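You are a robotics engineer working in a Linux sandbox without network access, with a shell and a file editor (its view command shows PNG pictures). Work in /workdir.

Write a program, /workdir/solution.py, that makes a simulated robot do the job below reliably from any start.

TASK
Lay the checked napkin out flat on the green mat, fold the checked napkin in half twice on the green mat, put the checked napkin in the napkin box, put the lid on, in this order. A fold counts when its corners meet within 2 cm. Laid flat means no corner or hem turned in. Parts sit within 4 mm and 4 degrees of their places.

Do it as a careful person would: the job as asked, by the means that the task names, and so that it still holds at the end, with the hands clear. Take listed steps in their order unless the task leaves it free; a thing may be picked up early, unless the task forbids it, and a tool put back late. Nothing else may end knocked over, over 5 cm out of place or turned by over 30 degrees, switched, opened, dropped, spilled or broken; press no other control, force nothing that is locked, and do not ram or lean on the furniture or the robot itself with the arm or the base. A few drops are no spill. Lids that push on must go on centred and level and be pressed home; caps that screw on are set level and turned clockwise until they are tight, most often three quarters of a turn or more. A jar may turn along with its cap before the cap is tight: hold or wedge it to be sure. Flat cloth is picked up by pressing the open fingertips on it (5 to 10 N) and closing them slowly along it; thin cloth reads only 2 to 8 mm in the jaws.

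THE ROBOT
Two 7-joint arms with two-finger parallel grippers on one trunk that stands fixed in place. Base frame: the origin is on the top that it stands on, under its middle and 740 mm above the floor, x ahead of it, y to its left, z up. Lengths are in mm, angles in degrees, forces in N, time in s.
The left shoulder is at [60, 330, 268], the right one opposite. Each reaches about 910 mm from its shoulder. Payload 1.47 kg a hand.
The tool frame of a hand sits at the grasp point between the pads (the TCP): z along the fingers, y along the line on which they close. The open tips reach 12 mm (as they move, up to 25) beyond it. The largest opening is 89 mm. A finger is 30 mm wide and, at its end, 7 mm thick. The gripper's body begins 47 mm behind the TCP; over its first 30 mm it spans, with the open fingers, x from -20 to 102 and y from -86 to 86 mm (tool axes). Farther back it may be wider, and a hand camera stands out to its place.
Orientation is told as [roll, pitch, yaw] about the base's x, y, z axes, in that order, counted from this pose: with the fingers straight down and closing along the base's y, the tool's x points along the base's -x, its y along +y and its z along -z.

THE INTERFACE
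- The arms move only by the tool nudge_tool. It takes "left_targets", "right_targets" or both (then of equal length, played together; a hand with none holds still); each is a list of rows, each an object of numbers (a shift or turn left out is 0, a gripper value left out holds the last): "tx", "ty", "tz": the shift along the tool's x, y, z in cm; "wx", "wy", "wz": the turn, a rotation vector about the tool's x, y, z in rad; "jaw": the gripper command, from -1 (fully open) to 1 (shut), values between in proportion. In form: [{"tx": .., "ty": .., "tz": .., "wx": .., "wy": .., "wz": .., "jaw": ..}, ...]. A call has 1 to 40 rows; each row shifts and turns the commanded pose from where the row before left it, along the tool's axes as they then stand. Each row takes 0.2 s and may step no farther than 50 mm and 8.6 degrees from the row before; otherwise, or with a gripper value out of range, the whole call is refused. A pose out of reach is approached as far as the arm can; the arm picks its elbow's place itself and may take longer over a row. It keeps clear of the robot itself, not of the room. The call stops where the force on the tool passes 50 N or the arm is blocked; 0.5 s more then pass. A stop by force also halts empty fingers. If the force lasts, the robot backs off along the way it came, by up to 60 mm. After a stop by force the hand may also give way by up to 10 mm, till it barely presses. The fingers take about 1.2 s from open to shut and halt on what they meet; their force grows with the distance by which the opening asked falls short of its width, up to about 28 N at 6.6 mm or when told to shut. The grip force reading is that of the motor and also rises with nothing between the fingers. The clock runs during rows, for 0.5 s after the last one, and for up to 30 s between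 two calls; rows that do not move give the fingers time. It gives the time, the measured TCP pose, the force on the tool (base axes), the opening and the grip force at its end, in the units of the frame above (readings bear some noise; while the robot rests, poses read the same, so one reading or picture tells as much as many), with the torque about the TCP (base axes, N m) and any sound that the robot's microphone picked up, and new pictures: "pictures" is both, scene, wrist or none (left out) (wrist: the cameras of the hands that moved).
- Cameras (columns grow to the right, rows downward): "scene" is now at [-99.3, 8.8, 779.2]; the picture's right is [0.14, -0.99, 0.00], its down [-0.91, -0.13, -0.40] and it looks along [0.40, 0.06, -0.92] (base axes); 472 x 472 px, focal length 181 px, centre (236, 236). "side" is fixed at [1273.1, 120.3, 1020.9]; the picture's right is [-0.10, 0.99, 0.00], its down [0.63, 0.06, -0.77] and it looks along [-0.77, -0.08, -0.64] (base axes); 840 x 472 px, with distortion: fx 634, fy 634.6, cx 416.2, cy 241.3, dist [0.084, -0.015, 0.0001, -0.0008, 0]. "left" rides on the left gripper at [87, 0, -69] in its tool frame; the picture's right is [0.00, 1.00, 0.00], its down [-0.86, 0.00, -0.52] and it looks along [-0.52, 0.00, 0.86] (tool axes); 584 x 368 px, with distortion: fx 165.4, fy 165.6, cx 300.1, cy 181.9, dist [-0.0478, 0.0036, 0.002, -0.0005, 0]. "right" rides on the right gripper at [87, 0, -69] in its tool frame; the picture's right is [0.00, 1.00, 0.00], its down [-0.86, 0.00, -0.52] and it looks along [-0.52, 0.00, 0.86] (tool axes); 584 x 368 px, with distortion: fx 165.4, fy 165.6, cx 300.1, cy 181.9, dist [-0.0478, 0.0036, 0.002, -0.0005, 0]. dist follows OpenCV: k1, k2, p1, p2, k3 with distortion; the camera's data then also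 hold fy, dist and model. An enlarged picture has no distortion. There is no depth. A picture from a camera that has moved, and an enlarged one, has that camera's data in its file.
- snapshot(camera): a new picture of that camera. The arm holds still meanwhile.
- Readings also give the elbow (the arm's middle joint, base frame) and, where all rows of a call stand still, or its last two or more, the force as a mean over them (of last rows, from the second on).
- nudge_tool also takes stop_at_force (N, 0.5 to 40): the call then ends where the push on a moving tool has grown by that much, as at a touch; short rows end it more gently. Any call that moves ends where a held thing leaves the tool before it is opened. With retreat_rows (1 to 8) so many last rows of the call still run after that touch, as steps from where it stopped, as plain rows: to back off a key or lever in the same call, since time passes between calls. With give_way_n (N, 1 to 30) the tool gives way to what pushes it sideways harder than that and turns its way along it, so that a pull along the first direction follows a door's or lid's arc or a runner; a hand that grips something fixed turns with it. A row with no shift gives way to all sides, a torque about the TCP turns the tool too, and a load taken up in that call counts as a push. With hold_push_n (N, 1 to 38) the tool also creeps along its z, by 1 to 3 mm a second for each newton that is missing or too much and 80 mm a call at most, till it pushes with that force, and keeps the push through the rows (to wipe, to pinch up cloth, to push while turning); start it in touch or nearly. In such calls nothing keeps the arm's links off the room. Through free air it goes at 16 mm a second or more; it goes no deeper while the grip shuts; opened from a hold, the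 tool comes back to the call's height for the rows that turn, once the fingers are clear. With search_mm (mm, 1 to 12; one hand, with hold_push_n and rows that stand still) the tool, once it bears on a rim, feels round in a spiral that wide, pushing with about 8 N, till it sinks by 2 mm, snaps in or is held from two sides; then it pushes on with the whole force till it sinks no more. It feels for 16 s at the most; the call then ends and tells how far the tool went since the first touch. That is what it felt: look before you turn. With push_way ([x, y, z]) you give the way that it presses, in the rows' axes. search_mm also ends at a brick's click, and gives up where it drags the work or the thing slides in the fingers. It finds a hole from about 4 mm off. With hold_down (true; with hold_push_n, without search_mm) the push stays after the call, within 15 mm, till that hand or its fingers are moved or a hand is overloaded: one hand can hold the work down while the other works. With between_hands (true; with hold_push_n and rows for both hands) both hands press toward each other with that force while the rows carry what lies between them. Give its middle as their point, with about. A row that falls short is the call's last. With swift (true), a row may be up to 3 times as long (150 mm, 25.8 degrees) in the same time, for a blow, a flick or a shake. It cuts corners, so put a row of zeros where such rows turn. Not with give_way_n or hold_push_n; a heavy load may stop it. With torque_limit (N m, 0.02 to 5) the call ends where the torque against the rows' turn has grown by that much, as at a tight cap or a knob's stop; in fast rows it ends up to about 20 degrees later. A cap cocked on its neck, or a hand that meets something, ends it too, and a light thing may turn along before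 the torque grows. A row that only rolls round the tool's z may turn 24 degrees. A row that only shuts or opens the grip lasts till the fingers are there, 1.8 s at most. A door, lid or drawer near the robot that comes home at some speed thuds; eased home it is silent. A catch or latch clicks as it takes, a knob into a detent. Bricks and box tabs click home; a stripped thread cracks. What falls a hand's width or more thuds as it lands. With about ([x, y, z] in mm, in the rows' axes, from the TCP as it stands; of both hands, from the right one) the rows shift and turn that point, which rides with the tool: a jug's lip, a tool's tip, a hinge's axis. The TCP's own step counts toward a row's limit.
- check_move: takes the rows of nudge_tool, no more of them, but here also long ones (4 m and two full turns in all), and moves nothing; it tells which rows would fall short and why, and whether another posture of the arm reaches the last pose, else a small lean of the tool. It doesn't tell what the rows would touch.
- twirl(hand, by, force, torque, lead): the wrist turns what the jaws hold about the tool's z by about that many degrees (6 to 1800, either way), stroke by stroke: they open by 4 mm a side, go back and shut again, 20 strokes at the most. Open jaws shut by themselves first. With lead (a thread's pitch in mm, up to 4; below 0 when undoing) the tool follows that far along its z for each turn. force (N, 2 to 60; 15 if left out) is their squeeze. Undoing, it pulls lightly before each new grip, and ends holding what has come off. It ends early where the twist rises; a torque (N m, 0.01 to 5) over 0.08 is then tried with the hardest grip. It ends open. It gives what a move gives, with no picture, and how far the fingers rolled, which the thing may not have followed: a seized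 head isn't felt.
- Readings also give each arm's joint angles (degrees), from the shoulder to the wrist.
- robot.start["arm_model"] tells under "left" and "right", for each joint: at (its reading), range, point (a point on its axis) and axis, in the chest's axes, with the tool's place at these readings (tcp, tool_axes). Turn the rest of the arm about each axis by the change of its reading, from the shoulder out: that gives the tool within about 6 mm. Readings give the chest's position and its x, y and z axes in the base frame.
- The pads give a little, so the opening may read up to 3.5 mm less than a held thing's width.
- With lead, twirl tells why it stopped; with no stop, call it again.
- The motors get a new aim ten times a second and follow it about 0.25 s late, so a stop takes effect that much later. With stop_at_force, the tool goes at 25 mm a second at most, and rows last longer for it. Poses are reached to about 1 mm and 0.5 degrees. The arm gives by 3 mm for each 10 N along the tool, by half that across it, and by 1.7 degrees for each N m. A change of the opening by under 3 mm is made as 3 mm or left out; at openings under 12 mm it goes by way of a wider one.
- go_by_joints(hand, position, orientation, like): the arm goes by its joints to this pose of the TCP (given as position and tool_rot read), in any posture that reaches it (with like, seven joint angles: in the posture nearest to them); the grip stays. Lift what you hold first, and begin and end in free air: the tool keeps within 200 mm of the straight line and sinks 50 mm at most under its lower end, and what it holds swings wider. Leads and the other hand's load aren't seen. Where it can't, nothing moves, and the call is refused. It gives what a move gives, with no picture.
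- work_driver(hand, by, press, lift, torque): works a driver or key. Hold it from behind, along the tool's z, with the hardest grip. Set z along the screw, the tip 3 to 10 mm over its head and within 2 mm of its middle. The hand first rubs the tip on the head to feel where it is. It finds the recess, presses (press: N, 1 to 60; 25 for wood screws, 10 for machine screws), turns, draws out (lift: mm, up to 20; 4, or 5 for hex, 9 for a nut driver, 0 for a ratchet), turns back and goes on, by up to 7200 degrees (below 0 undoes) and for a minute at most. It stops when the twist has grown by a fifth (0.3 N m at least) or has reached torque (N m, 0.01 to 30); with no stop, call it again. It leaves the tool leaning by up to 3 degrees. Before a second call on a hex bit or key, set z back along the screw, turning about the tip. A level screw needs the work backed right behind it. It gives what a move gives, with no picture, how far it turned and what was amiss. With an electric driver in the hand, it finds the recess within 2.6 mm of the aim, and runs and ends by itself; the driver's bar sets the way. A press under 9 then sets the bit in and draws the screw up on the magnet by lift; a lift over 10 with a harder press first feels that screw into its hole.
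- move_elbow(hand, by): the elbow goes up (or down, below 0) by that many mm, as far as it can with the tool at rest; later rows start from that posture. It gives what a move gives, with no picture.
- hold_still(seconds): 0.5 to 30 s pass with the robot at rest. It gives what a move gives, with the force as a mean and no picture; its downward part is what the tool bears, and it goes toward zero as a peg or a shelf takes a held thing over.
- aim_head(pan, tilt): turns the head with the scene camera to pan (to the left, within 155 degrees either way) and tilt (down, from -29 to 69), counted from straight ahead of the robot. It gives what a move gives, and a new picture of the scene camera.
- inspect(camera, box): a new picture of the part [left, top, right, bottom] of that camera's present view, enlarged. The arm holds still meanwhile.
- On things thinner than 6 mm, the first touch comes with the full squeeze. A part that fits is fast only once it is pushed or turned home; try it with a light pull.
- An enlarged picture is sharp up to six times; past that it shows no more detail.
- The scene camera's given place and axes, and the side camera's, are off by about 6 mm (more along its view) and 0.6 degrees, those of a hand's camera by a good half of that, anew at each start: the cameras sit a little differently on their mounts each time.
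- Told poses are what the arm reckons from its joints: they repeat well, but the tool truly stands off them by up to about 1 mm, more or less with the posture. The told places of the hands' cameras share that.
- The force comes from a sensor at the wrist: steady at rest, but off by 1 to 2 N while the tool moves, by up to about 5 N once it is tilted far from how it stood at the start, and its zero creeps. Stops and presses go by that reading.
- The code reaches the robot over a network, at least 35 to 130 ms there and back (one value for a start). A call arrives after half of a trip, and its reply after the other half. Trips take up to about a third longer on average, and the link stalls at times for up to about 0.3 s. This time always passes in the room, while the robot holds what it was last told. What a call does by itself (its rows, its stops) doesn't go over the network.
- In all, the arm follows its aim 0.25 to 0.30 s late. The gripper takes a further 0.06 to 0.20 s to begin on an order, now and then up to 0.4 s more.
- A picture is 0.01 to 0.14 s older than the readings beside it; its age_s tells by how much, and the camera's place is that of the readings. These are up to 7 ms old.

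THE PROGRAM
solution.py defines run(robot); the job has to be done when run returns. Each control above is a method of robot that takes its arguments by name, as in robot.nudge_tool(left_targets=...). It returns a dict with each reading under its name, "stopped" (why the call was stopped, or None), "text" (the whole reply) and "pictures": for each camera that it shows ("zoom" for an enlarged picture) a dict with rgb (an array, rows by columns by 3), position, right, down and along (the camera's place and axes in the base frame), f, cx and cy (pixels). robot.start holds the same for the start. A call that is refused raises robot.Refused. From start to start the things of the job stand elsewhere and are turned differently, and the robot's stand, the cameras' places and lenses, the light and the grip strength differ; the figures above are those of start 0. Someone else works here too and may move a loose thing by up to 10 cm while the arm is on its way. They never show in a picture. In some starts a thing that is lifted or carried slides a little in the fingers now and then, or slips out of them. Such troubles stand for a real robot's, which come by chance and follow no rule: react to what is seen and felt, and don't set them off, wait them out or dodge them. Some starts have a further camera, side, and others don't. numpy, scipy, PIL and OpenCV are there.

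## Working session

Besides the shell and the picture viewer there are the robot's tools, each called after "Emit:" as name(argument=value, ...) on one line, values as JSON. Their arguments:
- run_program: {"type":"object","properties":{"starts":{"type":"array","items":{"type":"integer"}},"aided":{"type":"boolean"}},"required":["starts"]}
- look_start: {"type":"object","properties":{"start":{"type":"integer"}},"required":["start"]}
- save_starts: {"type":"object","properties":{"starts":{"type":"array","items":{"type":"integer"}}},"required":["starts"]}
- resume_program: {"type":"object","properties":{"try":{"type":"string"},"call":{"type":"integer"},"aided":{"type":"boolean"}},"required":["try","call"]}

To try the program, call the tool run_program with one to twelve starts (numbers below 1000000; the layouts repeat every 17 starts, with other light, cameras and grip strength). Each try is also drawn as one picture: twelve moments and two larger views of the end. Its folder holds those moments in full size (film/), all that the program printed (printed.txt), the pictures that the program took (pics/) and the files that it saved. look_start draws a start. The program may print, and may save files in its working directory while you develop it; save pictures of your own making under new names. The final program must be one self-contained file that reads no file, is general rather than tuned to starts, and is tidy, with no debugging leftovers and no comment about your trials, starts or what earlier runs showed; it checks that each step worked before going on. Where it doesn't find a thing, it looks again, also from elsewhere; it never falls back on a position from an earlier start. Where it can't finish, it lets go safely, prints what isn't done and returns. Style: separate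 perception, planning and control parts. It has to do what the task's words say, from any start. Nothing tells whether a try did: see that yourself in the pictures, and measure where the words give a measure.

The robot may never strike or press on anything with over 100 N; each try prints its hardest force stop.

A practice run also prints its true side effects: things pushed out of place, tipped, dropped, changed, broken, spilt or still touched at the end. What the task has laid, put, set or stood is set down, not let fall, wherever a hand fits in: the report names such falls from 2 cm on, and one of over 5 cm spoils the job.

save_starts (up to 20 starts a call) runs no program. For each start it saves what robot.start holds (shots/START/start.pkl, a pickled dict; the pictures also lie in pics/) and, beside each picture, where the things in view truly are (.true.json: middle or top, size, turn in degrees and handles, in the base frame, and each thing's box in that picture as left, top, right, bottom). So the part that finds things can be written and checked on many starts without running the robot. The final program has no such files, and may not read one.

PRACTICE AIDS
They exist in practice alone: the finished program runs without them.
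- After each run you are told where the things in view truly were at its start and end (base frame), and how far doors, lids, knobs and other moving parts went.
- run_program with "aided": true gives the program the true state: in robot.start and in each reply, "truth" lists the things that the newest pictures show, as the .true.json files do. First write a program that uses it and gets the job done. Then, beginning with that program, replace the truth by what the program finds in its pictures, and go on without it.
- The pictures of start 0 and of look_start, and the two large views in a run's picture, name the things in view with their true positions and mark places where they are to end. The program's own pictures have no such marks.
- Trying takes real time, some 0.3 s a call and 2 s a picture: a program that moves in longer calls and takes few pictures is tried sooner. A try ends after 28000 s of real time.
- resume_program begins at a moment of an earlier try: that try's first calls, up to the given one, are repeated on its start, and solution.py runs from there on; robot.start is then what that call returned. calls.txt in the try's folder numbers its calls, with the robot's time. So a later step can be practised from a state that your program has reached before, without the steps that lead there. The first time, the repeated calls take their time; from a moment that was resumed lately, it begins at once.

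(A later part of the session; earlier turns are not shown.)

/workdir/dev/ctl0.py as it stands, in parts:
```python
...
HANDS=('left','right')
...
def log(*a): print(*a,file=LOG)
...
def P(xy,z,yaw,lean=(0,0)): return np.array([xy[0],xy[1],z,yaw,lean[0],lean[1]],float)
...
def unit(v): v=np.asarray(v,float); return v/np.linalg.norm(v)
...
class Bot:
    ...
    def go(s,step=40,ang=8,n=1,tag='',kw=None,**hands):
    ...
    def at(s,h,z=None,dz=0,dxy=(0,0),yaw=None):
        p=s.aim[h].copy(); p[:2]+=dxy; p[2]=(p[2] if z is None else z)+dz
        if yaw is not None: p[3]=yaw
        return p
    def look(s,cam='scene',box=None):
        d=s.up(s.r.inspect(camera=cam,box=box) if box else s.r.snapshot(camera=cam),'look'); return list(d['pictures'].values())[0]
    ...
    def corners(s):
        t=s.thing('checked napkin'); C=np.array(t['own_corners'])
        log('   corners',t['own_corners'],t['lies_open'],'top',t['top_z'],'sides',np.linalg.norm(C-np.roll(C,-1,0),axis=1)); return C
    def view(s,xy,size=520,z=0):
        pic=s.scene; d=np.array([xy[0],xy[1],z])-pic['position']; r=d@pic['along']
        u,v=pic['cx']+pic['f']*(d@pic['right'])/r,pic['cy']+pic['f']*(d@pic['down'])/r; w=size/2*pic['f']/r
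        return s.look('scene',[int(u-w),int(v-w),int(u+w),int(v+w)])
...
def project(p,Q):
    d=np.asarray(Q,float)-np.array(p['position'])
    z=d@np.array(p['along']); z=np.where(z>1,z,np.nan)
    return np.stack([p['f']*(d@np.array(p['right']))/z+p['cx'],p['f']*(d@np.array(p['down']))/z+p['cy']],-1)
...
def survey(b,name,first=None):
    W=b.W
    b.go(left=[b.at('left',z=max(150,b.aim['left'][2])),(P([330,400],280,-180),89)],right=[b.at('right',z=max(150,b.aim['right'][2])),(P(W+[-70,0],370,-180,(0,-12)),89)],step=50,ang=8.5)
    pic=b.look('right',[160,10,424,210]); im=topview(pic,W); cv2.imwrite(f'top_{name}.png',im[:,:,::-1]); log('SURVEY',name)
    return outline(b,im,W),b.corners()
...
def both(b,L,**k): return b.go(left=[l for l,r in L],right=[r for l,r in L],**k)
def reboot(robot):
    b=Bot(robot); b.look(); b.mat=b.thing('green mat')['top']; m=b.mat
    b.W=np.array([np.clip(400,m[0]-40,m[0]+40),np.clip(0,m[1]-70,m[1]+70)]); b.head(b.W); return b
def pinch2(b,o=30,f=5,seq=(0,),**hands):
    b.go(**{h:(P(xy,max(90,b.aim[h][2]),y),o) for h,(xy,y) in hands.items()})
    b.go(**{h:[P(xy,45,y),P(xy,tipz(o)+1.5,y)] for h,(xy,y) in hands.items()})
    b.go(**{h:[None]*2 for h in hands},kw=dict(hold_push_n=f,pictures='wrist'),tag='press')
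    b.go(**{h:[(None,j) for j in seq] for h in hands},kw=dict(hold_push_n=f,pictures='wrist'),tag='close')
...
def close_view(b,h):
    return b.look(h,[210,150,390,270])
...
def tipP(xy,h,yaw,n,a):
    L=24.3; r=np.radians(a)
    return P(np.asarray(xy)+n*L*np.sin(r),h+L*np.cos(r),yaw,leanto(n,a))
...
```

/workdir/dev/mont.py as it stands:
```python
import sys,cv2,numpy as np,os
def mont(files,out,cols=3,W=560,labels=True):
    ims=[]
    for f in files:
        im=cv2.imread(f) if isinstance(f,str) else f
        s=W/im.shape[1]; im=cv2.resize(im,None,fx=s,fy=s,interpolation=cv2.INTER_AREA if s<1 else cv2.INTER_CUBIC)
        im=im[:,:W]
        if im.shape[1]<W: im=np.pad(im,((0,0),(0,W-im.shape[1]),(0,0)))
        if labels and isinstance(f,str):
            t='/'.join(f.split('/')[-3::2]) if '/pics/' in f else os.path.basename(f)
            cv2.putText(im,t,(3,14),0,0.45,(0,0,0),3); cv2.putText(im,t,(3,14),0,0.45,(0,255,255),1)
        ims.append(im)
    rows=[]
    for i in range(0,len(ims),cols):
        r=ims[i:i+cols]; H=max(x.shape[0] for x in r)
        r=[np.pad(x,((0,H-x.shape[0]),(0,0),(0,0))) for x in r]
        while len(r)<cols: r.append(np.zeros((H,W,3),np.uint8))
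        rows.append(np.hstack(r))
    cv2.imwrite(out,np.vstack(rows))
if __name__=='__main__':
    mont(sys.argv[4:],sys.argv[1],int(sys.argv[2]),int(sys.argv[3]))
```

```bash
cd /workdir && cut -c1-260 runs/010_start3/log.txt; ls runs/010_start3/pics/*.png | tr '\n' ' '
```

```text
[1 1s c147.2] look l:[ 329.2  400.3  280.7 -180.2   -0.2    0.2] F[0.8, 0.1, -0.3] o88.7 g0.0 j-40,22 r:[ 283.4   -1.1  369.9 -180.    -0.1  -11.9] F[0.4, -0.2, -0.5] o88.7 g0.1 j8,61
[2 4s c148.3]  l:[ 329.1  400.2  280.6 -180.2   -0.2    0.2] F[1.0, 0.1, -0.2] o88.7 g0.1 j-40,22 r:[ 283.3   -1.1  369.9 -180.1   -0.   -11.9] F[0.4, 0.1, -0.1] o88.7 g0.0 j8,61
   corners [[456.0, 146.0, 13.0], [153.0, 150.0, 15.0], [154.0, -152.0, 1.0], [451.0, -144.0, 1.0]] 0.95 top 15.0 sides [303.  302.3 297.1 290.3]
[3 8s c151.3]  l:[ 171.5  149.5  198.4 -180.1    0.2   -0. ] F[0.8, 0.0, 0.6] o88.7 g0.0 j-3,61 r:[ 450.1  101.4  200.3 -179.9    0.2   -0.1] F[0.4, 0.1, 0.1] o88.7 g0.2 j3,48
[4 11s c153.5]  l:[ 171.7  139.8  199.  -180.6    0.2   -0.1] F[0.8, 0.2, 0.3] o30.4 g0.2 j-2,61 r:[ 439.6  137.4  199.9 -180.7    0.1   -0.1] F[0.2, 0.2, -0.3] o29.6 g0.1 j4,53
[5 14s c155.1]  l:[ 172.6  140.5   26.1 -180.6    0.2   -0. ] F[1.1, 0.4, 4.2] o30.4 g0.0 j-3,61 r:[ 440.1  139.2   26.5 -180.7    0.1   -0.1] F[0.2, 0.2, 1.5] o29.6 g0.1 j3,54
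[6 20s c156.0] press l:[ 172.7  140.8   26.  -180.7    0.     0. ] F[-1.0, -0.5, 6.5] o30.7 g0.6 j-4,61 r:[ 440.3  139.3   26.3 -180.7    0.2   -0.2] F[-0.6, -0.6, 5.2] o29.9 g1.0 j3,54
    resync left [ 2.8  0.  -0.   0.1  0.   0. ]
    resync right [ 1.4  2.1  0.3  0.1  0.2 -0.2]
[7 31s c157.9] close l:[ 172.6  141.2   26.1 -180.7   -0.1   -0.2] F[0.9, -0.2, 3.1] o2.0 g27.6 j-3,61 r:[ 440.4  139.5   28.  -180.6    0.4   -0.4] F[0.1, 1.2, 4.4] o1.7 g27.4 j3,54
    resync left [-0.1  0.4  2.1 -0.  -0.1 -0.2]
    resync right [ 0.1  0.2  3.3  0.1  0.2 -0.2]
   corners [[456.0, 140.0, 7.0], [154.0, 142.0, 8.0], [149.0, -137.0, 1.0], [450.0, -137.0, 1.0]] 0.9 top 15.0 sides [302.  279.1 301.  277.1]
[8 33s c157.9] look l:[ 172.6  141.2   26.1 -180.7   -0.1   -0.2] F[0.9, -0.2, 3.1] o2.0 g27.6 j-3,61 r:[ 440.4  139.5   28.  -180.6    0.4   -0.4] F[0.1, 1.2, 4.4] o1.7 g27.4 j3,54
[9 35s c157.9] look l:[ 172.6  141.2   26.1 -180.7   -0.1   -0.2] F[0.9, -0.2, 3.1] o2.0 g27.6 j-3,61 r:[ 440.4  139.5   28.  -180.6    0.4   -0.4] F[0.1, 1.2, 4.4] o1.7 g27.4 j3,54
[10 71s c163.8]  l:[ 167.9 -141.6   27.5 -178.6    0.2    0.1] F[1.5, -0.1, 2.7] o2.0 g28.1 j6,81 r:[ 436.6 -135.2   28.8 -178.5    0.1    0. ] F[-0.5, 1.1, 4.0] o1.7 g27.9 j-2,25
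   corners [[452.0, -135.0, 8.0], [149.0, -142.0, 9.0], [140.0, -134.0, 0.0], [444.0, -153.0, 1.0]] 0.45 top 16.0 sides [303.1  15.  304.6  20.9]
[11 72s c163.8] look l:[ 167.9 -141.6   27.5 -178.6    0.2    0.1] F[1.5, -0.1, 2.7] o2.0 g28.1 j6,81 r:[ 436.6 -135.2   28.8 -178.5    0.1    0. ] F[-0.5, 1.1, 4.0] o1.7 g27.9 j-2,25
[12 74s c163.8] look l:[ 167.9 -141.6   27.5 -178.6    0.2    0.1] F[1.5, -0.1, 2.7] o2.0 g28.1 j6,81 r:[ 436.6 -135.2   28.8 -178.5    0.1    0. ] F[-0.5, 1.1, 4.0] o1.7 g27.9 j-2,25
[13 77s c163.8] look l:[ 167.9 -141.6   27.5 -178.6    0.2    0.1] F[1.5, -0.1, 2.7] o2.0 g28.1 j6,81 r:[ 436.6 -135.2   28.8 -178.5    0.1    0. ] F[-0.5, 1.1, 4.0] o1.7 g27.9 j-2,25
[14 88s c165.4]  l:[ 167.6 -156.1   27.5 -178.3    0.4    0. ] F[1.0, 1.0, 3.6] o29.6 g0.4 j6,82 r:[ 436.4 -151.    27.2 -178.5   -0.2    0.4] F[0.2, 0.7, 0.6] o29.9 g0.1 j-3,23
   corners [[446.0, -142.0, 20.0], [151.0, -148.0, 11.0], [140.0, -136.0, 1.0], [443.0, -156.0, 1.0]] 0.46 top 20.0 sides [295.2  19.1 303.7  23.8]
[15 97s c166.8]  l:[ 168.1 -168.7   27.3 -178.3    0.3    0. ] F[0.9, 0.8, 3.4] o29.6 g0.8 j6,82 r:[ 436.7 -162.4   27.  -178.5   -0.1    0.3] F[-0.3, 0.6, 1.4] o29.9 g0.8 j-3,21
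   corners [[445.0, -154.0, 20.0], [151.0, -161.0, 11.0], [140.0, -149.0, 1.0], [444.0, -165.0, 1.0]] 0.46 top 20.0 sides [294.2  19.1 304.4  22. ]
[16 108s c168.2] press l:[ 168.  -169.2   27.2 -178.4    0.3    0. ] F[1.0, 0.9, 5.0] o29.9 g1.2 j6,82 r:[ 437.9 -162.3   26.8 -178.4   -0.     0.2] F[-0.7, 0.1, 4.8] o29.9 g0.3 j-3,21
    resync left [-0.5 -0.6 -0.8  0.1  0.3  0. ]
    resync right [ 0.5 -0.9 -1.2  0.1 -0.   0.2]
[17 110s c168.2] look l:[ 168.  -169.2   27.2 -178.4    0.3    0. ] F[1.0, 0.9, 5.0] o29.9 g1.2 j6,82 r:[ 437.9 -162.3   26.8 -178.4   -0.     0.2] F[-0.7, 0.1, 4.8] o29.9 g0.3 j-3,21
[18 111s c168.2] look l:[ 168.  -169.2   27.2 -178.4    0.3    0. ] F[1.0, 0.9, 5.0] o29.9 g1.2 j6,82 r:[ 437.9 -162.3   26.8 -178.4   -0.     0.2] F[-0.7, 0.1, 4.8] o29.9 g0.3 j-3,21
   corners [[446.0, -153.0, 20.0], [151.0, -162.0, 11.0], [140.0, -149.0, 1.0], [445.0, -165.0, 1.0]] 0.46 top 20.0 sides [295.3  19.7 305.4  22.5]
[19 117s c169.3]  l:[ 168.6 -167.8   98.7 -178.3    0.1    0.1] F[0.3, 0.4, 0.2] o29.6 g0.1 j7,81 r:[ 437.1 -162.4   98.5 -178.5   -0.2    0.2] F[0.6, 0.2, 0.0] o29.9 g0.0 j-3,22
[20 119s c170.6]  l:[ 127.7 -169.8  149.3 -178.4    0.     0. ] F[0.5, 0.3, 0.2] o29.6 g0.0 j9,86 r:[ 477.4 -161.2  149.  -178.5   -0.2    0.4] F[0.0, 0.2, -0.1] o29.9 g0.2 j-4,20
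[21 123s c174.1]  l:[ 329.   400.9  278.  -179.8   -0.2   -0. ] F[0.7, 0.1, -0.2] o88.7 g0.1 j-39,20 r:[ 284.3    1.2  369.1 -179.9    0.   -11.9] F[0.0, -0.1, 0.1] o88.4 g0.1 j19,57
[22 124s c174.1] look l:[ 329.   400.9  278.  -179.8   -0.2   -0. ] F[0.7, 0.1, -0.2] o88.7 g0.1 j-39,20 r:[ 284.3    1.2  369.1 -179.9    0.   -11.9] F[0.0, -0.1, 0.1] o88.4 g0.1 j19,57
SURVEY fold1
   corners [[445.0, -150.0, 23.0], [148.0, -156.0, 18.0], [140.0, -150.0, 1.0], [444.0, -165.0, 1.0]] 0.46 top 23.0 sides [297.1  19.7 304.4  26.6]
[140. -12.] [ 140. -156.] [444. -12.] [ 444. -165.]
[23 129s c177.3]  l:[139.6  49.4 198.1 -89.6   0.3  -0.1] F[0.2, 0.7, 0.4] o88.7 g0.0 j34,143 r:[ 145.8 -205.7  207.4 -265.8   -0.2   -0.2] F[0.4, 0.3, 0.0] o88.4 g0.0 j18,119
    ! right hand out of reach, approached as far as the arm can: row 12 (row 12: the arm would meet the robot's body; short by 14.0 mm and 4.0 degrees)
    resync right [ 5.8 10.3  7.4  4.2 -0.2 -0.2]
[24 137s c183.0]  l:[ 146.7   -5.   173.7 -269.3   -2.2    1. ] F[0.6, -0.5, 1.2] o30.4 g0.1 j9,-19 r:[ 151.1 -139.3  216.   -89.8    7.4   -0.5] F[0.7, -0.2, 0.5] o30.4 g0.1 j-16,-13
    ! stopped in row 23 (left hand): the arm was blocked (hand on the other arm); the commanded pose is now the measured one
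    resync left [ -2.3  24.  -26.3   0.7  -2.2   1. ]
    resync right [ 2.1 -0.3  8.6  0.2  7.4 -0.5]
[25 141s c184.9]  l:[ 144.9    7.2   26.6 -268.6    3.2    2.2] F[0.6, -0.5, 0.4] o30.4 g0.0 j12,-16 r:[ 154.8 -138.1   69.6  -89.6    6.2   -0.4] F[0.4, -0.3, 0.0] o30.4 g0.0 j-26,-14
    ! stopped in row 6 (right hand): the force on the tool passed its limit at 50 N (the readings are from after the stop) (hand on the other arm); the commanded pose is now the measured one
    resync left [-4.1 36.2  0.6  1.4  3.2  2.2]
    resync right [ 5.8  0.9 43.5  0.4  6.2 -0.4]
[26 144s c185.9] press l:[ 145.5    7.3   26.1 -268.4    3.3    1.9] F[0.8, 2.9, 7.3] o30.4 g0.2 j12,-15 r:[ 155.2 -137.3   65.8  -89.9    6.5   -0.9] F[0.3, 0.2, -0.2] o30.4 g0.1 j-49,2
    resync left [ 0.6  0.1 -0.4  0.2  0.1 -0.3]
    resync right [ 0.4  0.8 -3.8 -0.2  0.3 -0.5]
[27 148s c187.3] close l:[ 144.7    7.7   25.6 -268.7    3.7    2. ] F[1.4, 1.2, 3.0] o0.0 g22.8 j12,-15 r:[ 154.9 -137.6   64.5  -89.9    6.5   -0.9] F[0.5, 0.2, -0.1] o0.0 g19.6 j-49,2
    resync left [-0.8  0.4  1.7 -0.3  0.4  0.1]
    resync right [-0.3 -0.3 -1.3  0.   0.   0. ]
   corners [[445.0, -150.0, 23.0], [148.0, -156.0, 18.0], [140.0, -150.0, 1.0], [444.0, -165.0, 1.0]] 0.46 top 23.0 sides [297.1  19.7 304.4  26.6]
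[28 149s c187.3] look l:[ 144.7    7.7   25.6 -268.7    3.7    2. ] F[1.4, 1.2, 3.0] o0.0 g22.8 j12,-15 r:[ 154.9 -137.6   64.5  -89.9    6.5   -0.9] F[0.5, 0.2, -0.1] o0.0 g19.6 j-49,2
[29 150s c187.3] look l:[ 144.7    7.7   25.6 -268.7    3.7    2. ] F[1.4, 1.2, 3.0] o0.0 g22.8 j12,-15 r:[ 154.9 -137.6   64.5  -89.9    6.5   -0.9] F[0.5, 0.2, -0.1] o0.0 g19.6 j-49,2
[30 163s c193.4]  l:[ 423.5  -11.5   26.  -268.3   -1.8    2.4] F[0.3, -0.8, 0.7] o0.0 g22.6 j2,-49 r:[ 441.4 -140.5   65.   -89.1   12.9   -2. ] F[-1.7, -1.3, -0.2] o0.0 g0.0 j-100,-33
    ! stopped in row 27 (right hand): the force on the tool passed its limit at 74 N (the readings are from after the stop) (hand on the other arm); the commanded pose is now the measured one
    resync left [-10.5  22.   -6.3   1.7  -1.8   2.4]
    resync right [ 7.4  3.  32.7  0.9 12.9 -2. ]
   corners [[450.0, -150.0, 23.0], [150.0, -149.0, 20.0], [141.0, -145.0, 1.0], [449.0, -163.0, 1.0]] 0.45 top 23.0 sides [300.   21.4 308.5  25.6]
[31 164s c193.4] look l:[ 423.5  -11.5   26.  -268.3   -1.8    2.4] F[0.3, -0.8, 0.7] o0.0 g22.6 j2,-49 r:[ 441.4 -140.5   65.   -89.1   12.9   -2. ] F[-1.7, -1.3, -0.2] o0.0 g0.0 j-100,-33
[32 166s c193.4] look l:[ 423.5  -11.5   26.  -268.3   -1.8    2.4] F[0.3, -0.8, 0.7] o0.0 g22.6 j2,-49 r:[ 441.4 -140.5   65.   -89.1   12.9   -2. ] F[-1.7, -1.3, -0.2] o0.0 g0.0 j-100,-33
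[33 168s c193.4] look l:[ 423.5  -11.5   26.  -268.3   -1.8    2.4] F[0.3, -0.8, 0.7] o0.0 g22.6 j2,-49 r:[ 441.4 -140.5   65.   -89.1   12.9   -2. ] F[-1.7, -1.3, -0.2] o0.0 g0.0 j-100,-33
[34 177s c195.0]  l:[ 439.9   -8.9   25.6 -268.    -1.1    2.7] F[-0.7, 0.6, 1.4] o30.4 g0.1 j1,-50 r:[ 454.8 -141.4   63.9  -89.2    9.4   -1.7] F[0.4, -1.0, 1.2] o29.6 g0.1 j-102,-33
    resync right [-1.6 -0.9 -1.1 -0.  -3.5  0.2]
   corners [[466.0, -150.0, 23.0], [166.0, -133.0, 21.0], [157.0, -130.0, 1.0], [465.0, -163.0, 1.0]] 0.46 top 23.0 sides [300.5  22.1 309.8  25.6]
[35 197s c197.4]  l:[ 449.3   -6.8   24.5 -267.6    1.4    5.4] F[-0.1, 1.9, -11.2] o31.6 g4.4 j1,-50 r:[ 472.9 -135.5   52.2  -88.4   15.2   -3.2] F[-4.1, -4.2, 37.0] o29.6 g0.1 j-107,-35
    resync left [-1.2  4.7 -7.5  0.7  3.2  2.9]
    resync right [ 6.1  5.9 20.2  0.8  5.8 -1.4]
   corners [[473.0, -147.0, 23.0], [173.0, -128.0, 21.0], [164.0, -125.0, 1.0], [473.0, -159.0, 1.0]] 0.46 top 23.0 sides [300.6  22.1 310.9  25.1]
[36 208s c198.8] press l:[ 453.7  -11.1   25.3 -268.4   -0.4    2.9] F[-2.4, 4.8, 4.5] o30.4 g1.8 j1,-50 r:[ 469.  -142.6   58.8  -89.2   11.7   -2.2] F[-0.2, -1.8, 14.8] o29.6 g0.2 j-105,-34
    resync left [ 4.4 -4.3  0.8 -0.8 -1.8 -2.5]
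    resync right [-3.9 -7.1 17.7 -0.9 -3.5  1. ]
[37 210s c198.8] look l:[ 453.7  -11.1   25.3 -268.4   -0.4    2.9] F[-2.4, 4.8, 4.5] o30.4 g1.8 j1,-50 r:[ 469.  -142.6   58.8  -89.2   11.7   -2.2] F[-0.2, -1.8, 14.8] o29.6 g0.2 j-105,-34
[38 211s c198.8] look l:[ 453.7  -11.1   25.3 -268.4   -0.4    2.9] F[-2.4, 4.8, 4.5] o30.4 g1.8 j1,-50 r:[ 469.  -142.6   58.8  -89.2   11.7   -2.2] F[-0.2, -1.8, 14.8] o29.6 g0.2 j-105,-34
   corners [[475.0, -151.0, 24.0], [176.0, -125.0, 21.0], [167.0, -121.0, 1.0], [474.0, -164.0, 1.0]] 0.46 top 24.0 sides [300.1  22.3 310.   26.4]
[39 216s c200.1]  l:[ 451.5   -4.8   72.7 -267.6    1.1    3.5] F[1.7, 0.2, -1.6] o29.3 g0.1 j1,-48 r:[ 469.  -137.4  102.   -88.3   13.6   -2.6] F[-0.1, 0.2, 3.3] o29.6 g0.1 j-95,-38
    ! stopped in row 2 (left hand): the held thing left the tool; the commanded pose is now the measured one
    resync left [ -2.2   6.3 -27.3   0.8   1.4   0.7]
    resync right [ 0.   5.2  2.   1.   1.9 -0.4]
[40 218s c201.3]  l:[ 446.2   28.4  140.2 -267.3    5.9    0.9] F[7.0, -23.9, -16.8] o29.3 g0.1 j1,-45 r:[ 465.5 -162.5  162.4  -87.    -0.1   -1.2] F[-6.3, 24.1, 17.1] o29.6 g0.1 j-84,-40
    resync left [-5.3 -6.8 -9.8  0.3  5.9  0.9]
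    resync right [-3.5 14.9 12.4  1.3 -0.1 -1.2]
[41 223s c204.8]  l:[ 335.4  421.7  245.1 -180.5   -6.2   -0.7] F[0.6, -0.1, 0.2] o88.4 g0.1 j-21,-13 r:[ 297.2   -7.1  363.8 -181.6   -1.3  -10.7] F[0.6, 0.0, 0.3] o88.7 g0.1 j-27,72
    resync left [  5.4  21.7 -34.9  -0.5  -6.2  -0.7]
    resync right [12.2 -7.1 -6.2 -1.6 -1.3  1.3]
[42 225s c204.8] look l:[ 335.4  421.7  245.1 -180.5   -6.2   -0.7] F[0.6, -0.1, 0.2] o88.4 g0.1 j-21,-13 r:[ 297.2   -7.1  363.8 -181.6   -1.3  -10.7] F[0.6, 0.0, 0.3] o88.7 g0.1 j-27,72
SURVEY fold2
   corners [[475.0, -151.0, 23.0], [176.0, -125.0, 21.0], [167.0, -121.0, 1.0], [474.0, -164.0, 1.0]] 0.46 top 23.0 sides [300.1  22.3 310.   25.6]
runs/010_start3/pics/083_zoom.png runs/010_start3/pics/084_scene.png runs/010_start3/pics/085_scene.png runs/010_start3/pics/089_left.png runs/010_start3/pics/089_right.png runs/010_start3/pics/090_left.png runs/010_start3/pics/090_right.png runs/010_start3/pics/092_zoom.png runs/010_start3/pics/093_zoom.png runs/010_start3/pics/095_zoom.png runs/010_start3/pics/096_zoom.png runs/010_start3/pics/097_side.png runs/010_start3/pics/102_zoom.png runs/010_start3/pics/103_zoom.png runs/010_start3/pics/107_zoom.png runs/010_start3/pics/112_left.png runs/010_start3/pics/112_right.png runs/010_start3/pics/113_left.png runs/010_start3/pics/113_right.png runs/010_start3/pics/115_zoom.png runs/010_start3/pics/116_zoom.png runs/010_start3/pics/118_zoom.png runs/010_start3/pics/119_zoom.png runs/010_start3/pics/120_side.png runs/010_start3/pics/125_zoom.png runs/010_start3/pics/126_zoom.png runs/010_start3/pics/130_zoom.png 
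```

```bash
cd /workdir && p=runs/010_start3/pics; python3 dev/mont.py v/m.png 3 560 runs/007_start3/top_flat.png $p/092_zoom.png $p/093_zoom.png $p/095_zoom.png $p/096_zoom.png $p/097_side.png $p/102_zoom.png $p/103_zoom.png runs/010_start3/top_fold1.png
```

```text
(no output)
```

View /workdir/v/m.png

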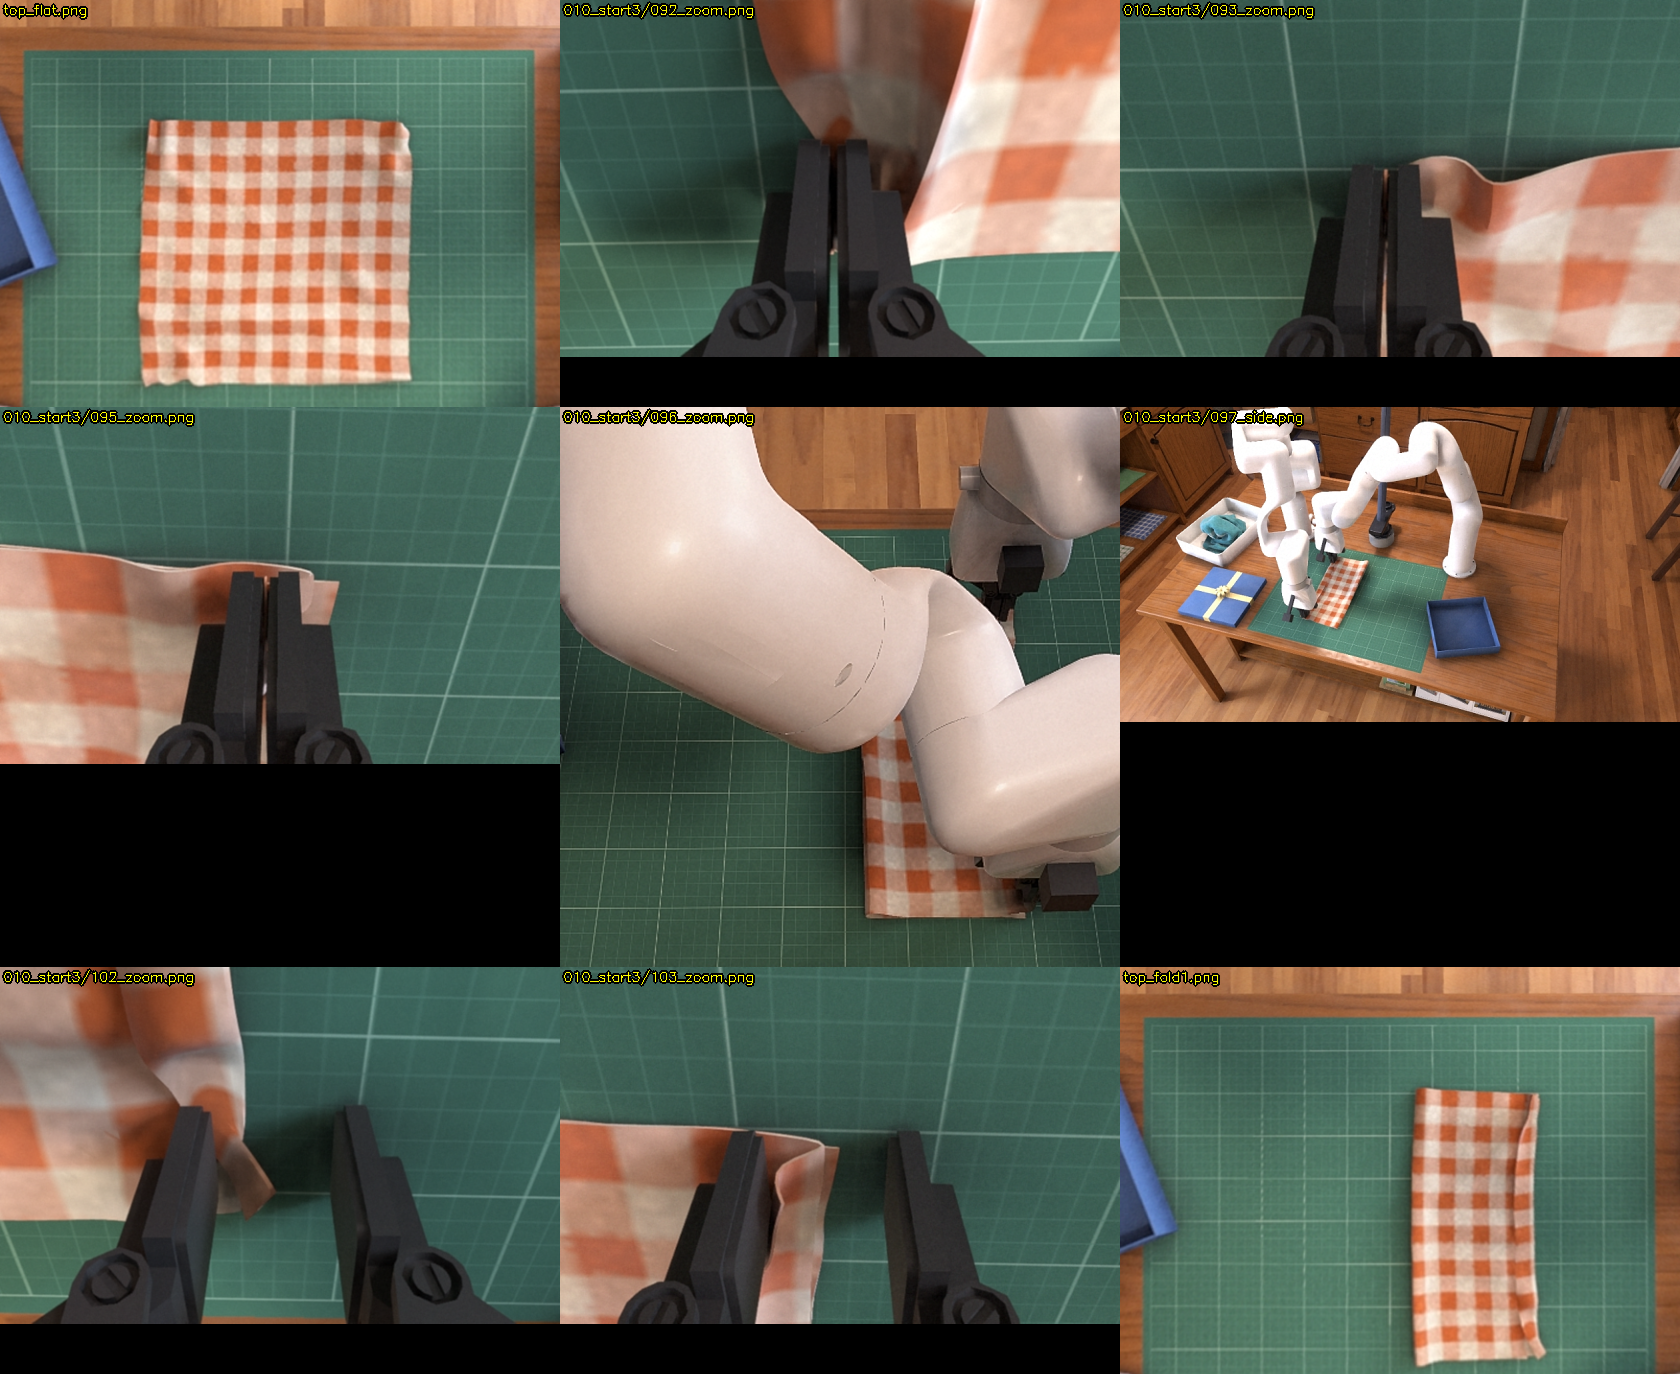

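```bash
cd /workdir && cat >> dev/ctl0.py <<'E'
def sideview(b,xyz,size=200):
    pic=b.r.start['pictures'].get('side') if False else None
    if not hasattr(b,'sidepic'): b.sidepic=b.look('side')
    pic=b.sidepic; uv=project(pic,xyz); r=(np.array(xyz)-pic['position'])@pic['along']; w=size/2*pic['f']/r
    return b.look('side',[int(uv[0]-w),int(uv[1]-w*0.56),int(uv[0]+w),int(uv[1]+w*0.56)])
def quick(robot):
    b=Bot(robot); b.look('right'); b.mat=[315,0,0]; b.W=np.array([355.,0]); return b
E
cp dev/ctl0.py solution.py && cat >> solution.py <<'E'
def run(robot):
    b=quick(robot); C=b.corners()[:,:2]
    gl,gr=b.aim['left'][:2].copy(),b.aim['right'][:2].copy(); n2=np.array([0,-1.]); yl=yr=-180.6
    tl=np.array([gl[0],-137+13]); tr=np.array([gr[0],-137+13]); D=131; L=[]; lean=45; hz=10
    for s,h in [(0.03,0.15),(0.22,0.55),(0.5,1),(0.78,0.55),(0.97,0.12),(1,0)]:
        a=lean*np.clip(s/0.6,0,1)
        L.append((tipP(gl+(tl-gl)*s,hz+h*D*0.85,yl,n2,a),tipP(gr+(tr-gr)*s,hz+h*D*0.85,yr,n2,a)))
    both(b,L,step=18); b.corners(); close_view(b,'left'); close_view(b,'right')
    v=np.array([0,np.cos(np.radians(lean)),np.sin(np.radians(lean)),0,0,0])
    b.go(**{h:[(b.aim[h]+v*k*3,6*k) for k in (2,4,6,7,7)] for h in HANDS}); b.corners(); close_view(b,'left'); close_view(b,'right')
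    b.go(**{h:b.at(h,dxy=n2*30,dz=10) for h in HANDS},step=8); b.corners(); close_view(b,'left'); close_view(b,'right')
    b.go(**{h:b.at(h,dxy=n2*10,dz=80) for h in HANDS})
    survey(b,'f')
E
```

```text
(no output)
```

Emit:
resume_program(try="010_start3", call=70, aided=true)

```text
start 3: the program ran to its end; ended at 170 s after 13 calls; force stops 0; side effects: none; picture: runs/011_start3/film.png
truly, at the start (base frame, mm): checked napkin middle [316.0, 19.0, 19.0], its own corners [[391.0, -25.0, 1.0], [338.0, 65.0, 1.0], [356.0, 58.0, 36.0], [243.0, -88.0, 6.0]], 22% lying open; green mat top [315.0, 0.0, 0.0], turned 90.0 degrees; napkin box top [345.0, 248.0, 4.0], turned -158.0 degrees; napkin box middle [345.0, 248.0, 20.0], turned -158.0 degrees; bow lid middle [368.0, -260.0, 22.0], turned -38.0 degrees
truly, at the end (base frame, mm): checked napkin middle [302.0, -72.0, 3.0], its own corners [[452.0, -128.0, 22.0], [158.0, -126.0, 26.0], [140.0, -135.0, 1.0], [449.0, -156.0, 1.0]], 48% lying open; green mat top [315.0, 0.0, 0.0], turned 90.0 degrees; napkin box top [345.0, 389.0, 4.0], turned -158.0 degrees; napkin box middle [345.0, 389.0, 20.0], turned -158.0 degrees; bow lid middle [439.0, -440.0, 22.0], turned 0.0 degrees; washing tub middle [159.0, -600.0, 35.0], turned 171.0 degrees; teal t-shirt middle [169.0, -604.0, 36.0], its own corners (two of the hem, then the upper outer ends) [[177.0, -525.0, 5.0], [173.0, -598.0, 5.0], [63.0, -637.0, 5.0], [253.0, -562.0, 5.0]], the middle of its top edge [132.0, -684.0, 9.0], 20% lying open
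```

```bash
cd /workdir && cat > dev/last.sh <<'E'
#!/bin/bash
# montage of zoom pictures + top views of the newest run, and the corner lines of its log
r=$(ls -d runs/* | tail -1); echo $r
grep -E "corners|!|SURVEY|NOTE" $r/log.txt | cut -c1-220
python3 dev/mont.py v/m.png ${1:-4} ${2:-400} $(ls $r/pics/*_zoom.png) $(ls $r/top_*.png 2>/dev/null)
E
chmod +x dev/last.sh; dev/last.sh
```

```text
runs/011_start3
   corners [[456.0, 140.0, 7.0], [154.0, 142.0, 8.0], [149.0, -137.0, 1.0], [450.0, -137.0, 1.0]] 0.9 top 15.0 sides [302.  279.1 301.  277.1]
   corners [[455.0, -128.0, 10.0], [153.0, -129.0, 13.0], [138.0, -133.0, 1.0], [450.0, -156.0, 1.0]] 0.48 top 25.0 sides [302.   19.6 312.8  29.8]
   corners [[454.0, -124.0, 18.0], [158.0, -124.0, 27.0], [139.0, -134.0, 1.0], [449.0, -157.0, 1.0]] 0.48 top 27.0 sides [296.1  33.7 310.9  37.5]
   corners [[452.0, -128.0, 22.0], [158.0, -126.0, 26.0], [140.0, -135.0, 1.0], [449.0, -156.0, 1.0]] 0.48 top 26.0 sides [294.   32.1 309.7  35.1]
    ! left hand out of reach, approached as far as the arm can: row 2 (row 2: the arm would meet the other arm; short by 4.0 mm and 0.0 degrees)
    ! left hand out of reach, approached as far as the arm can: row 1 (row 1: the arm would meet the other arm; short by 19.0 mm and 0.0 degrees)
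SURVEY f
   corners [[452.0, -128.0, 22.0], [158.0, -126.0, 26.0], [140.0, -135.0, 1.0], [449.0, -156.0, 1.0]] 0.48 top 26.0 sides [294.   32.1 309.7  35.1]
```

View /workdir/v/m.png

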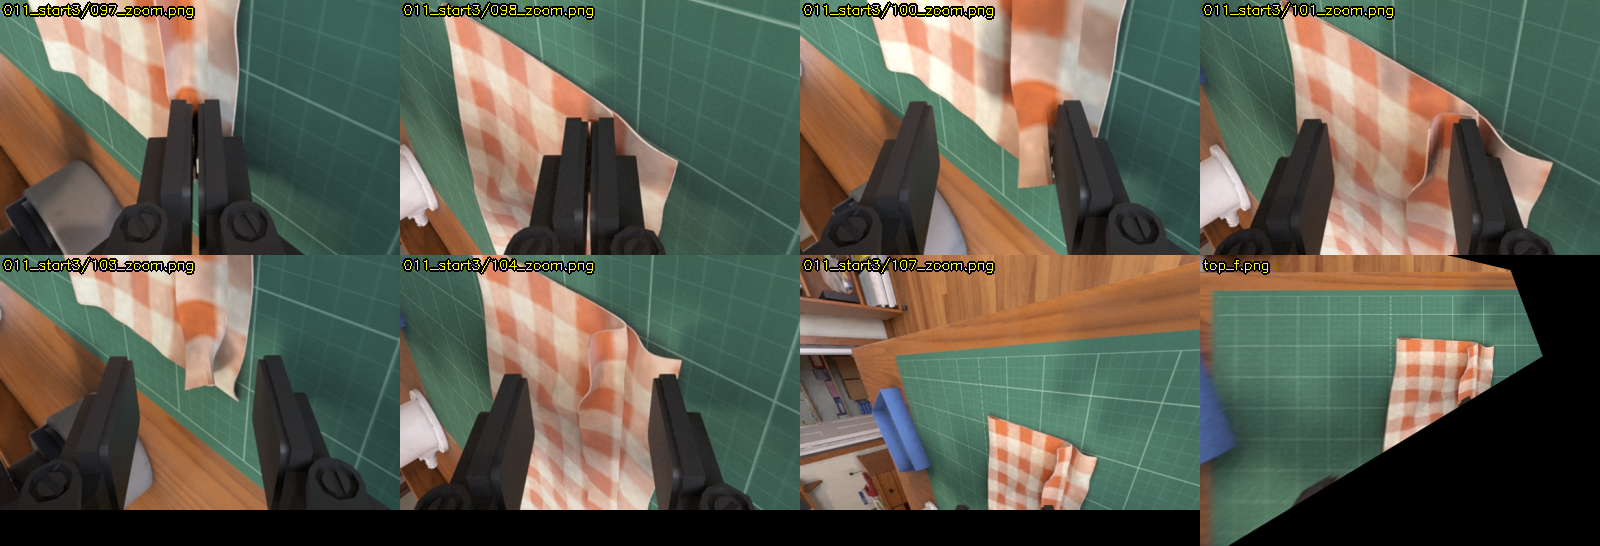

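```bash
cd /workdir && cat >> dev/ctl0.py <<'E'
def midfold(b,gl,gr,yl,yr,n,end,o=30,lean=40,H=200,hz=5,tag=''):
    pinch2(b,o,5,(0,),left=(gl,yl),right=(gr,yr)); b.corners(); close_view(b,'left'); close_view(b,'right')
    mid=(gl+gr)/2; d=(gl-gr)/2
    def pr(c,h,a): return tipP(c+d,h,yl,n,a),tipP(c-d,h,yr,n,a)
    s=end-n*215
    both(b,[pr(mid,90,0),pr(mid,H-20,0),pr(s,H-25,0)],step=20); b.corners(); b.view(b.W,500,80); sideview(b,[*s,90],500)
    both(b,[pr(s+n*60,135,lean*0.3),pr(s+n*160,35,lean),pr(s+n*195,hz+6,lean),pr(end,hz,lean)],step=18); b.corners(); close_view(b,'left'); close_view(b,'right')
    r=np.radians(lean); v=np.array([*(-n*np.cos(r)),np.sin(r),0,0,0])
    b.go(**{h:[(b.aim[h]+v*k*3*(lean>0),6*k) for k in (2,3)] for h in HANDS}); b.corners()
    b.go(**{h:b.at(h,dxy=n*30*np.sin(r),dz=30*np.cos(r)*(0.5 if lean else 1)) for h in HANDS},step=10); close_view(b,'left'); close_view(b,'right')
    e=unit(d)
    b.go(left=P(end+d+e*50+n*20,150,yl),right=P(end-d-e*50+n*20,150,yr))
    O,C=survey(b,'fold'+tag); return O,C
E
cp dev/ctl0.py solution.py && cat >> solution.py <<'E'
def run(robot):
    b=reboot(robot); C=b.corners()[:,:2]
    b.go(left=P([200,100],200,-180),right=P([450,0],200,-180))
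    A=(C[1]+C[2])/2; B=(C[0]+C[3])/2; e=unit(B-A)
    O,C=midfold(b,A+e*17,B-e*17,-180,-180,np.array([0,1.]),np.array([350,70.]),tag='1')
    C=C[:,:2]; x=C[:,0].mean(); ys=O[np.abs(O[:,0]-x)<10,1]; A=np.array([x,ys.max()-19]); B=np.array([x,ys.min()+17]); log('NOTE',A,B)
    c=(A+B)/2; A[1]=max(A[1],c[1]+60); B[1]=min(B[1],c[1]-60)
    b.go(left=P(A+[0,120],200,-90),right=P(B-[0,120],200,-270)); b.go(left=P(A,120,-90),right=P(B,120,-270))
    midfold(b,A,B,-90,-270,np.array([1,0.]),np.array([430,c[1]]),tag='2',hz=7)
E
```

```text
(no output)
```

Emit:
resume_program(try="007_start3", call=63, aided=true)

```text
start 3: the program ran to its end; ended at 198 s after 44 calls; force stops 0; side effects: none; picture: runs/012_start3/film.png
truly, at the start (base frame, mm): checked napkin middle [316.0, 19.0, 19.0], its own corners [[391.0, -25.0, 1.0], [338.0, 65.0, 1.0], [356.0, 58.0, 36.0], [243.0, -88.0, 6.0]], 22% lying open; green mat top [315.0, 0.0, 0.0], turned 90.0 degrees; napkin box top [345.0, 248.0, 4.0], turned -158.0 degrees; napkin box middle [345.0, 248.0, 20.0], turned -158.0 degrees; bow lid middle [368.0, -260.0, 22.0], turned -38.0 degrees
truly, at the end (base frame, mm): checked napkin middle [354.0, -8.0, 3.0], its own corners [[521.0, -60.0, 2.0], [208.0, -96.0, 1.0], [195.0, -74.0, 1.0], [500.0, -68.0, 1.0]], 51% lying open; green mat top [315.0, 0.0, 0.0], turned 90.0 degrees; napkin box top [345.0, 389.0, 4.0], turned -158.0 degrees; napkin box middle [345.0, 389.0, 20.0], turned -158.0 degrees; bow lid middle [439.0, -440.0, 22.0], turned 0.0 degrees
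```

```bash
cd /workdir && dev/last.sh 5 340; grep -E " close " $(ls -d runs/* | tail -1)/log.txt | cut -c1-250
```

```text
runs/012_start3
   corners [[456.0, 146.0, 13.0], [153.0, 150.0, 15.0], [154.0, -152.0, 1.0], [451.0, -144.0, 1.0]] 0.95 top 15.0 sides [303.  302.3 297.1 290.3]
   corners [[460.0, 138.0, 12.0], [153.0, 140.0, 15.0], [144.0, -134.0, 1.0], [452.0, -134.0, 1.0]] 0.89 top 15.0 sides [307.  274.5 308.  272.3]
   corners [[521.0, -140.0, 39.0], [214.0, -133.0, 11.0], [196.0, -145.0, 29.0], [499.0, -148.0, 33.0]] 0.13 top 176.0 sides [308.4  28.1 303.   24.2]
   corners [[521.0, -60.0, 1.0], [208.0, -96.0, 1.0], [194.0, -73.0, 1.0], [501.0, -68.0, 1.0]] 0.5 top 15.0 sides [315.1  26.9 307.   21.5]
   corners [[521.0, -60.0, 2.0], [208.0, -96.0, 1.0], [195.0, -74.0, 1.0], [500.0, -68.0, 1.0]] 0.5 top 18.0 sides [315.1  25.6 305.1  22.5]
    ! right hand out of reach, approached as far as the arm can: row 2 (row 2: the arm is stretched; short by 7.0 mm and 0.0 degrees)
SURVEY fold1
   corners [[521.0, -60.0, 2.0], [208.0, -96.0, 1.0], [195.0, -74.0, 1.0], [500.0, -68.0, 1.0]] 0.51 top 16.0 sides [315.1  25.6 305.1  22.5]
NOTE [356.  56.] [356. -72.]
    ! left hand out of reach, approached as far as the arm can: row 4 (row 4: the arm would meet the other arm; short by 21.0 mm and 0.0 degrees)
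    ! right hand out of reach, approached as far as the arm can: row 4 (row 4: the arm would meet the other arm; short by 12.0 mm and 0.0 degrees)
    ! left hand out of reach, approached as far as the arm can: row 1 (row 1: the arm would meet the other arm; short by 18.0 mm and 0.0 degrees)
    ! right hand out of reach, approached as far as the arm can: row 1 (row 1: the arm would meet the other arm; short by 10.0 mm and 0.0 degrees)
    ! left hand out of reach, approached as far as the arm can: row 1 (row 1: the arm would meet the other arm; short by 21.0 mm and 0.0 degrees)
    ! right hand out of reach, approached as far as the arm can: row 1 (row 1: the arm would meet the other arm; short by 19.0 mm and 0.0 degrees)
   corners [[521.0, -60.0, 2.0], [208.0, -96.0, 1.0], [195.0, -74.0, 1.0], [500.0, -68.0, 1.0]] 0.51 top 16.0 sides [315.1  25.6 305.1  22.5]
    ! left hand out of reach, approached as far as the arm can: row 1 (row 1: the arm would meet the other arm; short by 17.0 mm and 0.0 degrees)
    ! right hand out of reach, approached as far as the arm can: row 1 (row 1: the arm would meet the other arm; short by 10.0 mm and 0.0 degrees)
   corners [[521.0, -60.0, 2.0], [208.0, -96.0, 1.0], [195.0, -74.0, 1.0], [500.0, -68.0, 1.0]] 0.51 top 16.0 sides [315.1  25.6 305.1  22.5]
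    ! left hand out of reach, approached as far as the arm can: row 1 (row 1: the arm would meet the other arm; short by 10.0 mm and 1.0 degrees)
    ! right hand out of reach, approached as far as the arm can: row 1 (row 1: the arm would meet the other arm; short by 10.0 mm and 1.0 degrees)
    ! stopped in row 1 (left hand): the arm was blocked (arm near the other arm); the commanded pose is now the measured one
   corners [[521.0, -60.0, 2.0], [208.0, -96.0, 1.0], [195.0, -74.0, 1.0], [500.0, -68.0, 1.0]] 0.51 top 16.0 sides [315.1  25.6 305.1  22.5]
   corners [[521.0, -60.0, 2.0], [208.0, -96.0, 1.0], [195.0, -74.0, 1.0], [500.0, -68.0, 1.0]] 0.51 top 16.0 sides [315.1  25.6 305.1  22.5]
SURVEY fold2
   corners [[521.0, -60.0, 2.0], [208.0, -96.0, 1.0], [195.0, -74.0, 1.0], [500.0, -68.0, 1.0]] 0.51 top 16.0 sides [315.1  25.6 305.1  22.5]
[7 37s c160.9] close l:[ 173.3   -0.8   26.  -179.8   -0.1   -0. ] F[0.0, -0.1, 5.1] o1.7 g8.5 j3,72 r:[ 438.2    3.5   25.9 -180.     0.3   -0.3] F[-1.2, 0.5, 6.1] o1.7 g27.8 j-3,40
[29 143s c188.3] close l:[356.4  72.5 117.4 -90.1  -0.1   0. ] F[0.4, -0.1, 0.5] o0.0 g22.7 j-112,-11 r:[ 355.4  -81.3  112.4 -270.     0.3    0.1] F[0.5, -0.2, 0.2] o0.0 g21.3 j12,128
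```

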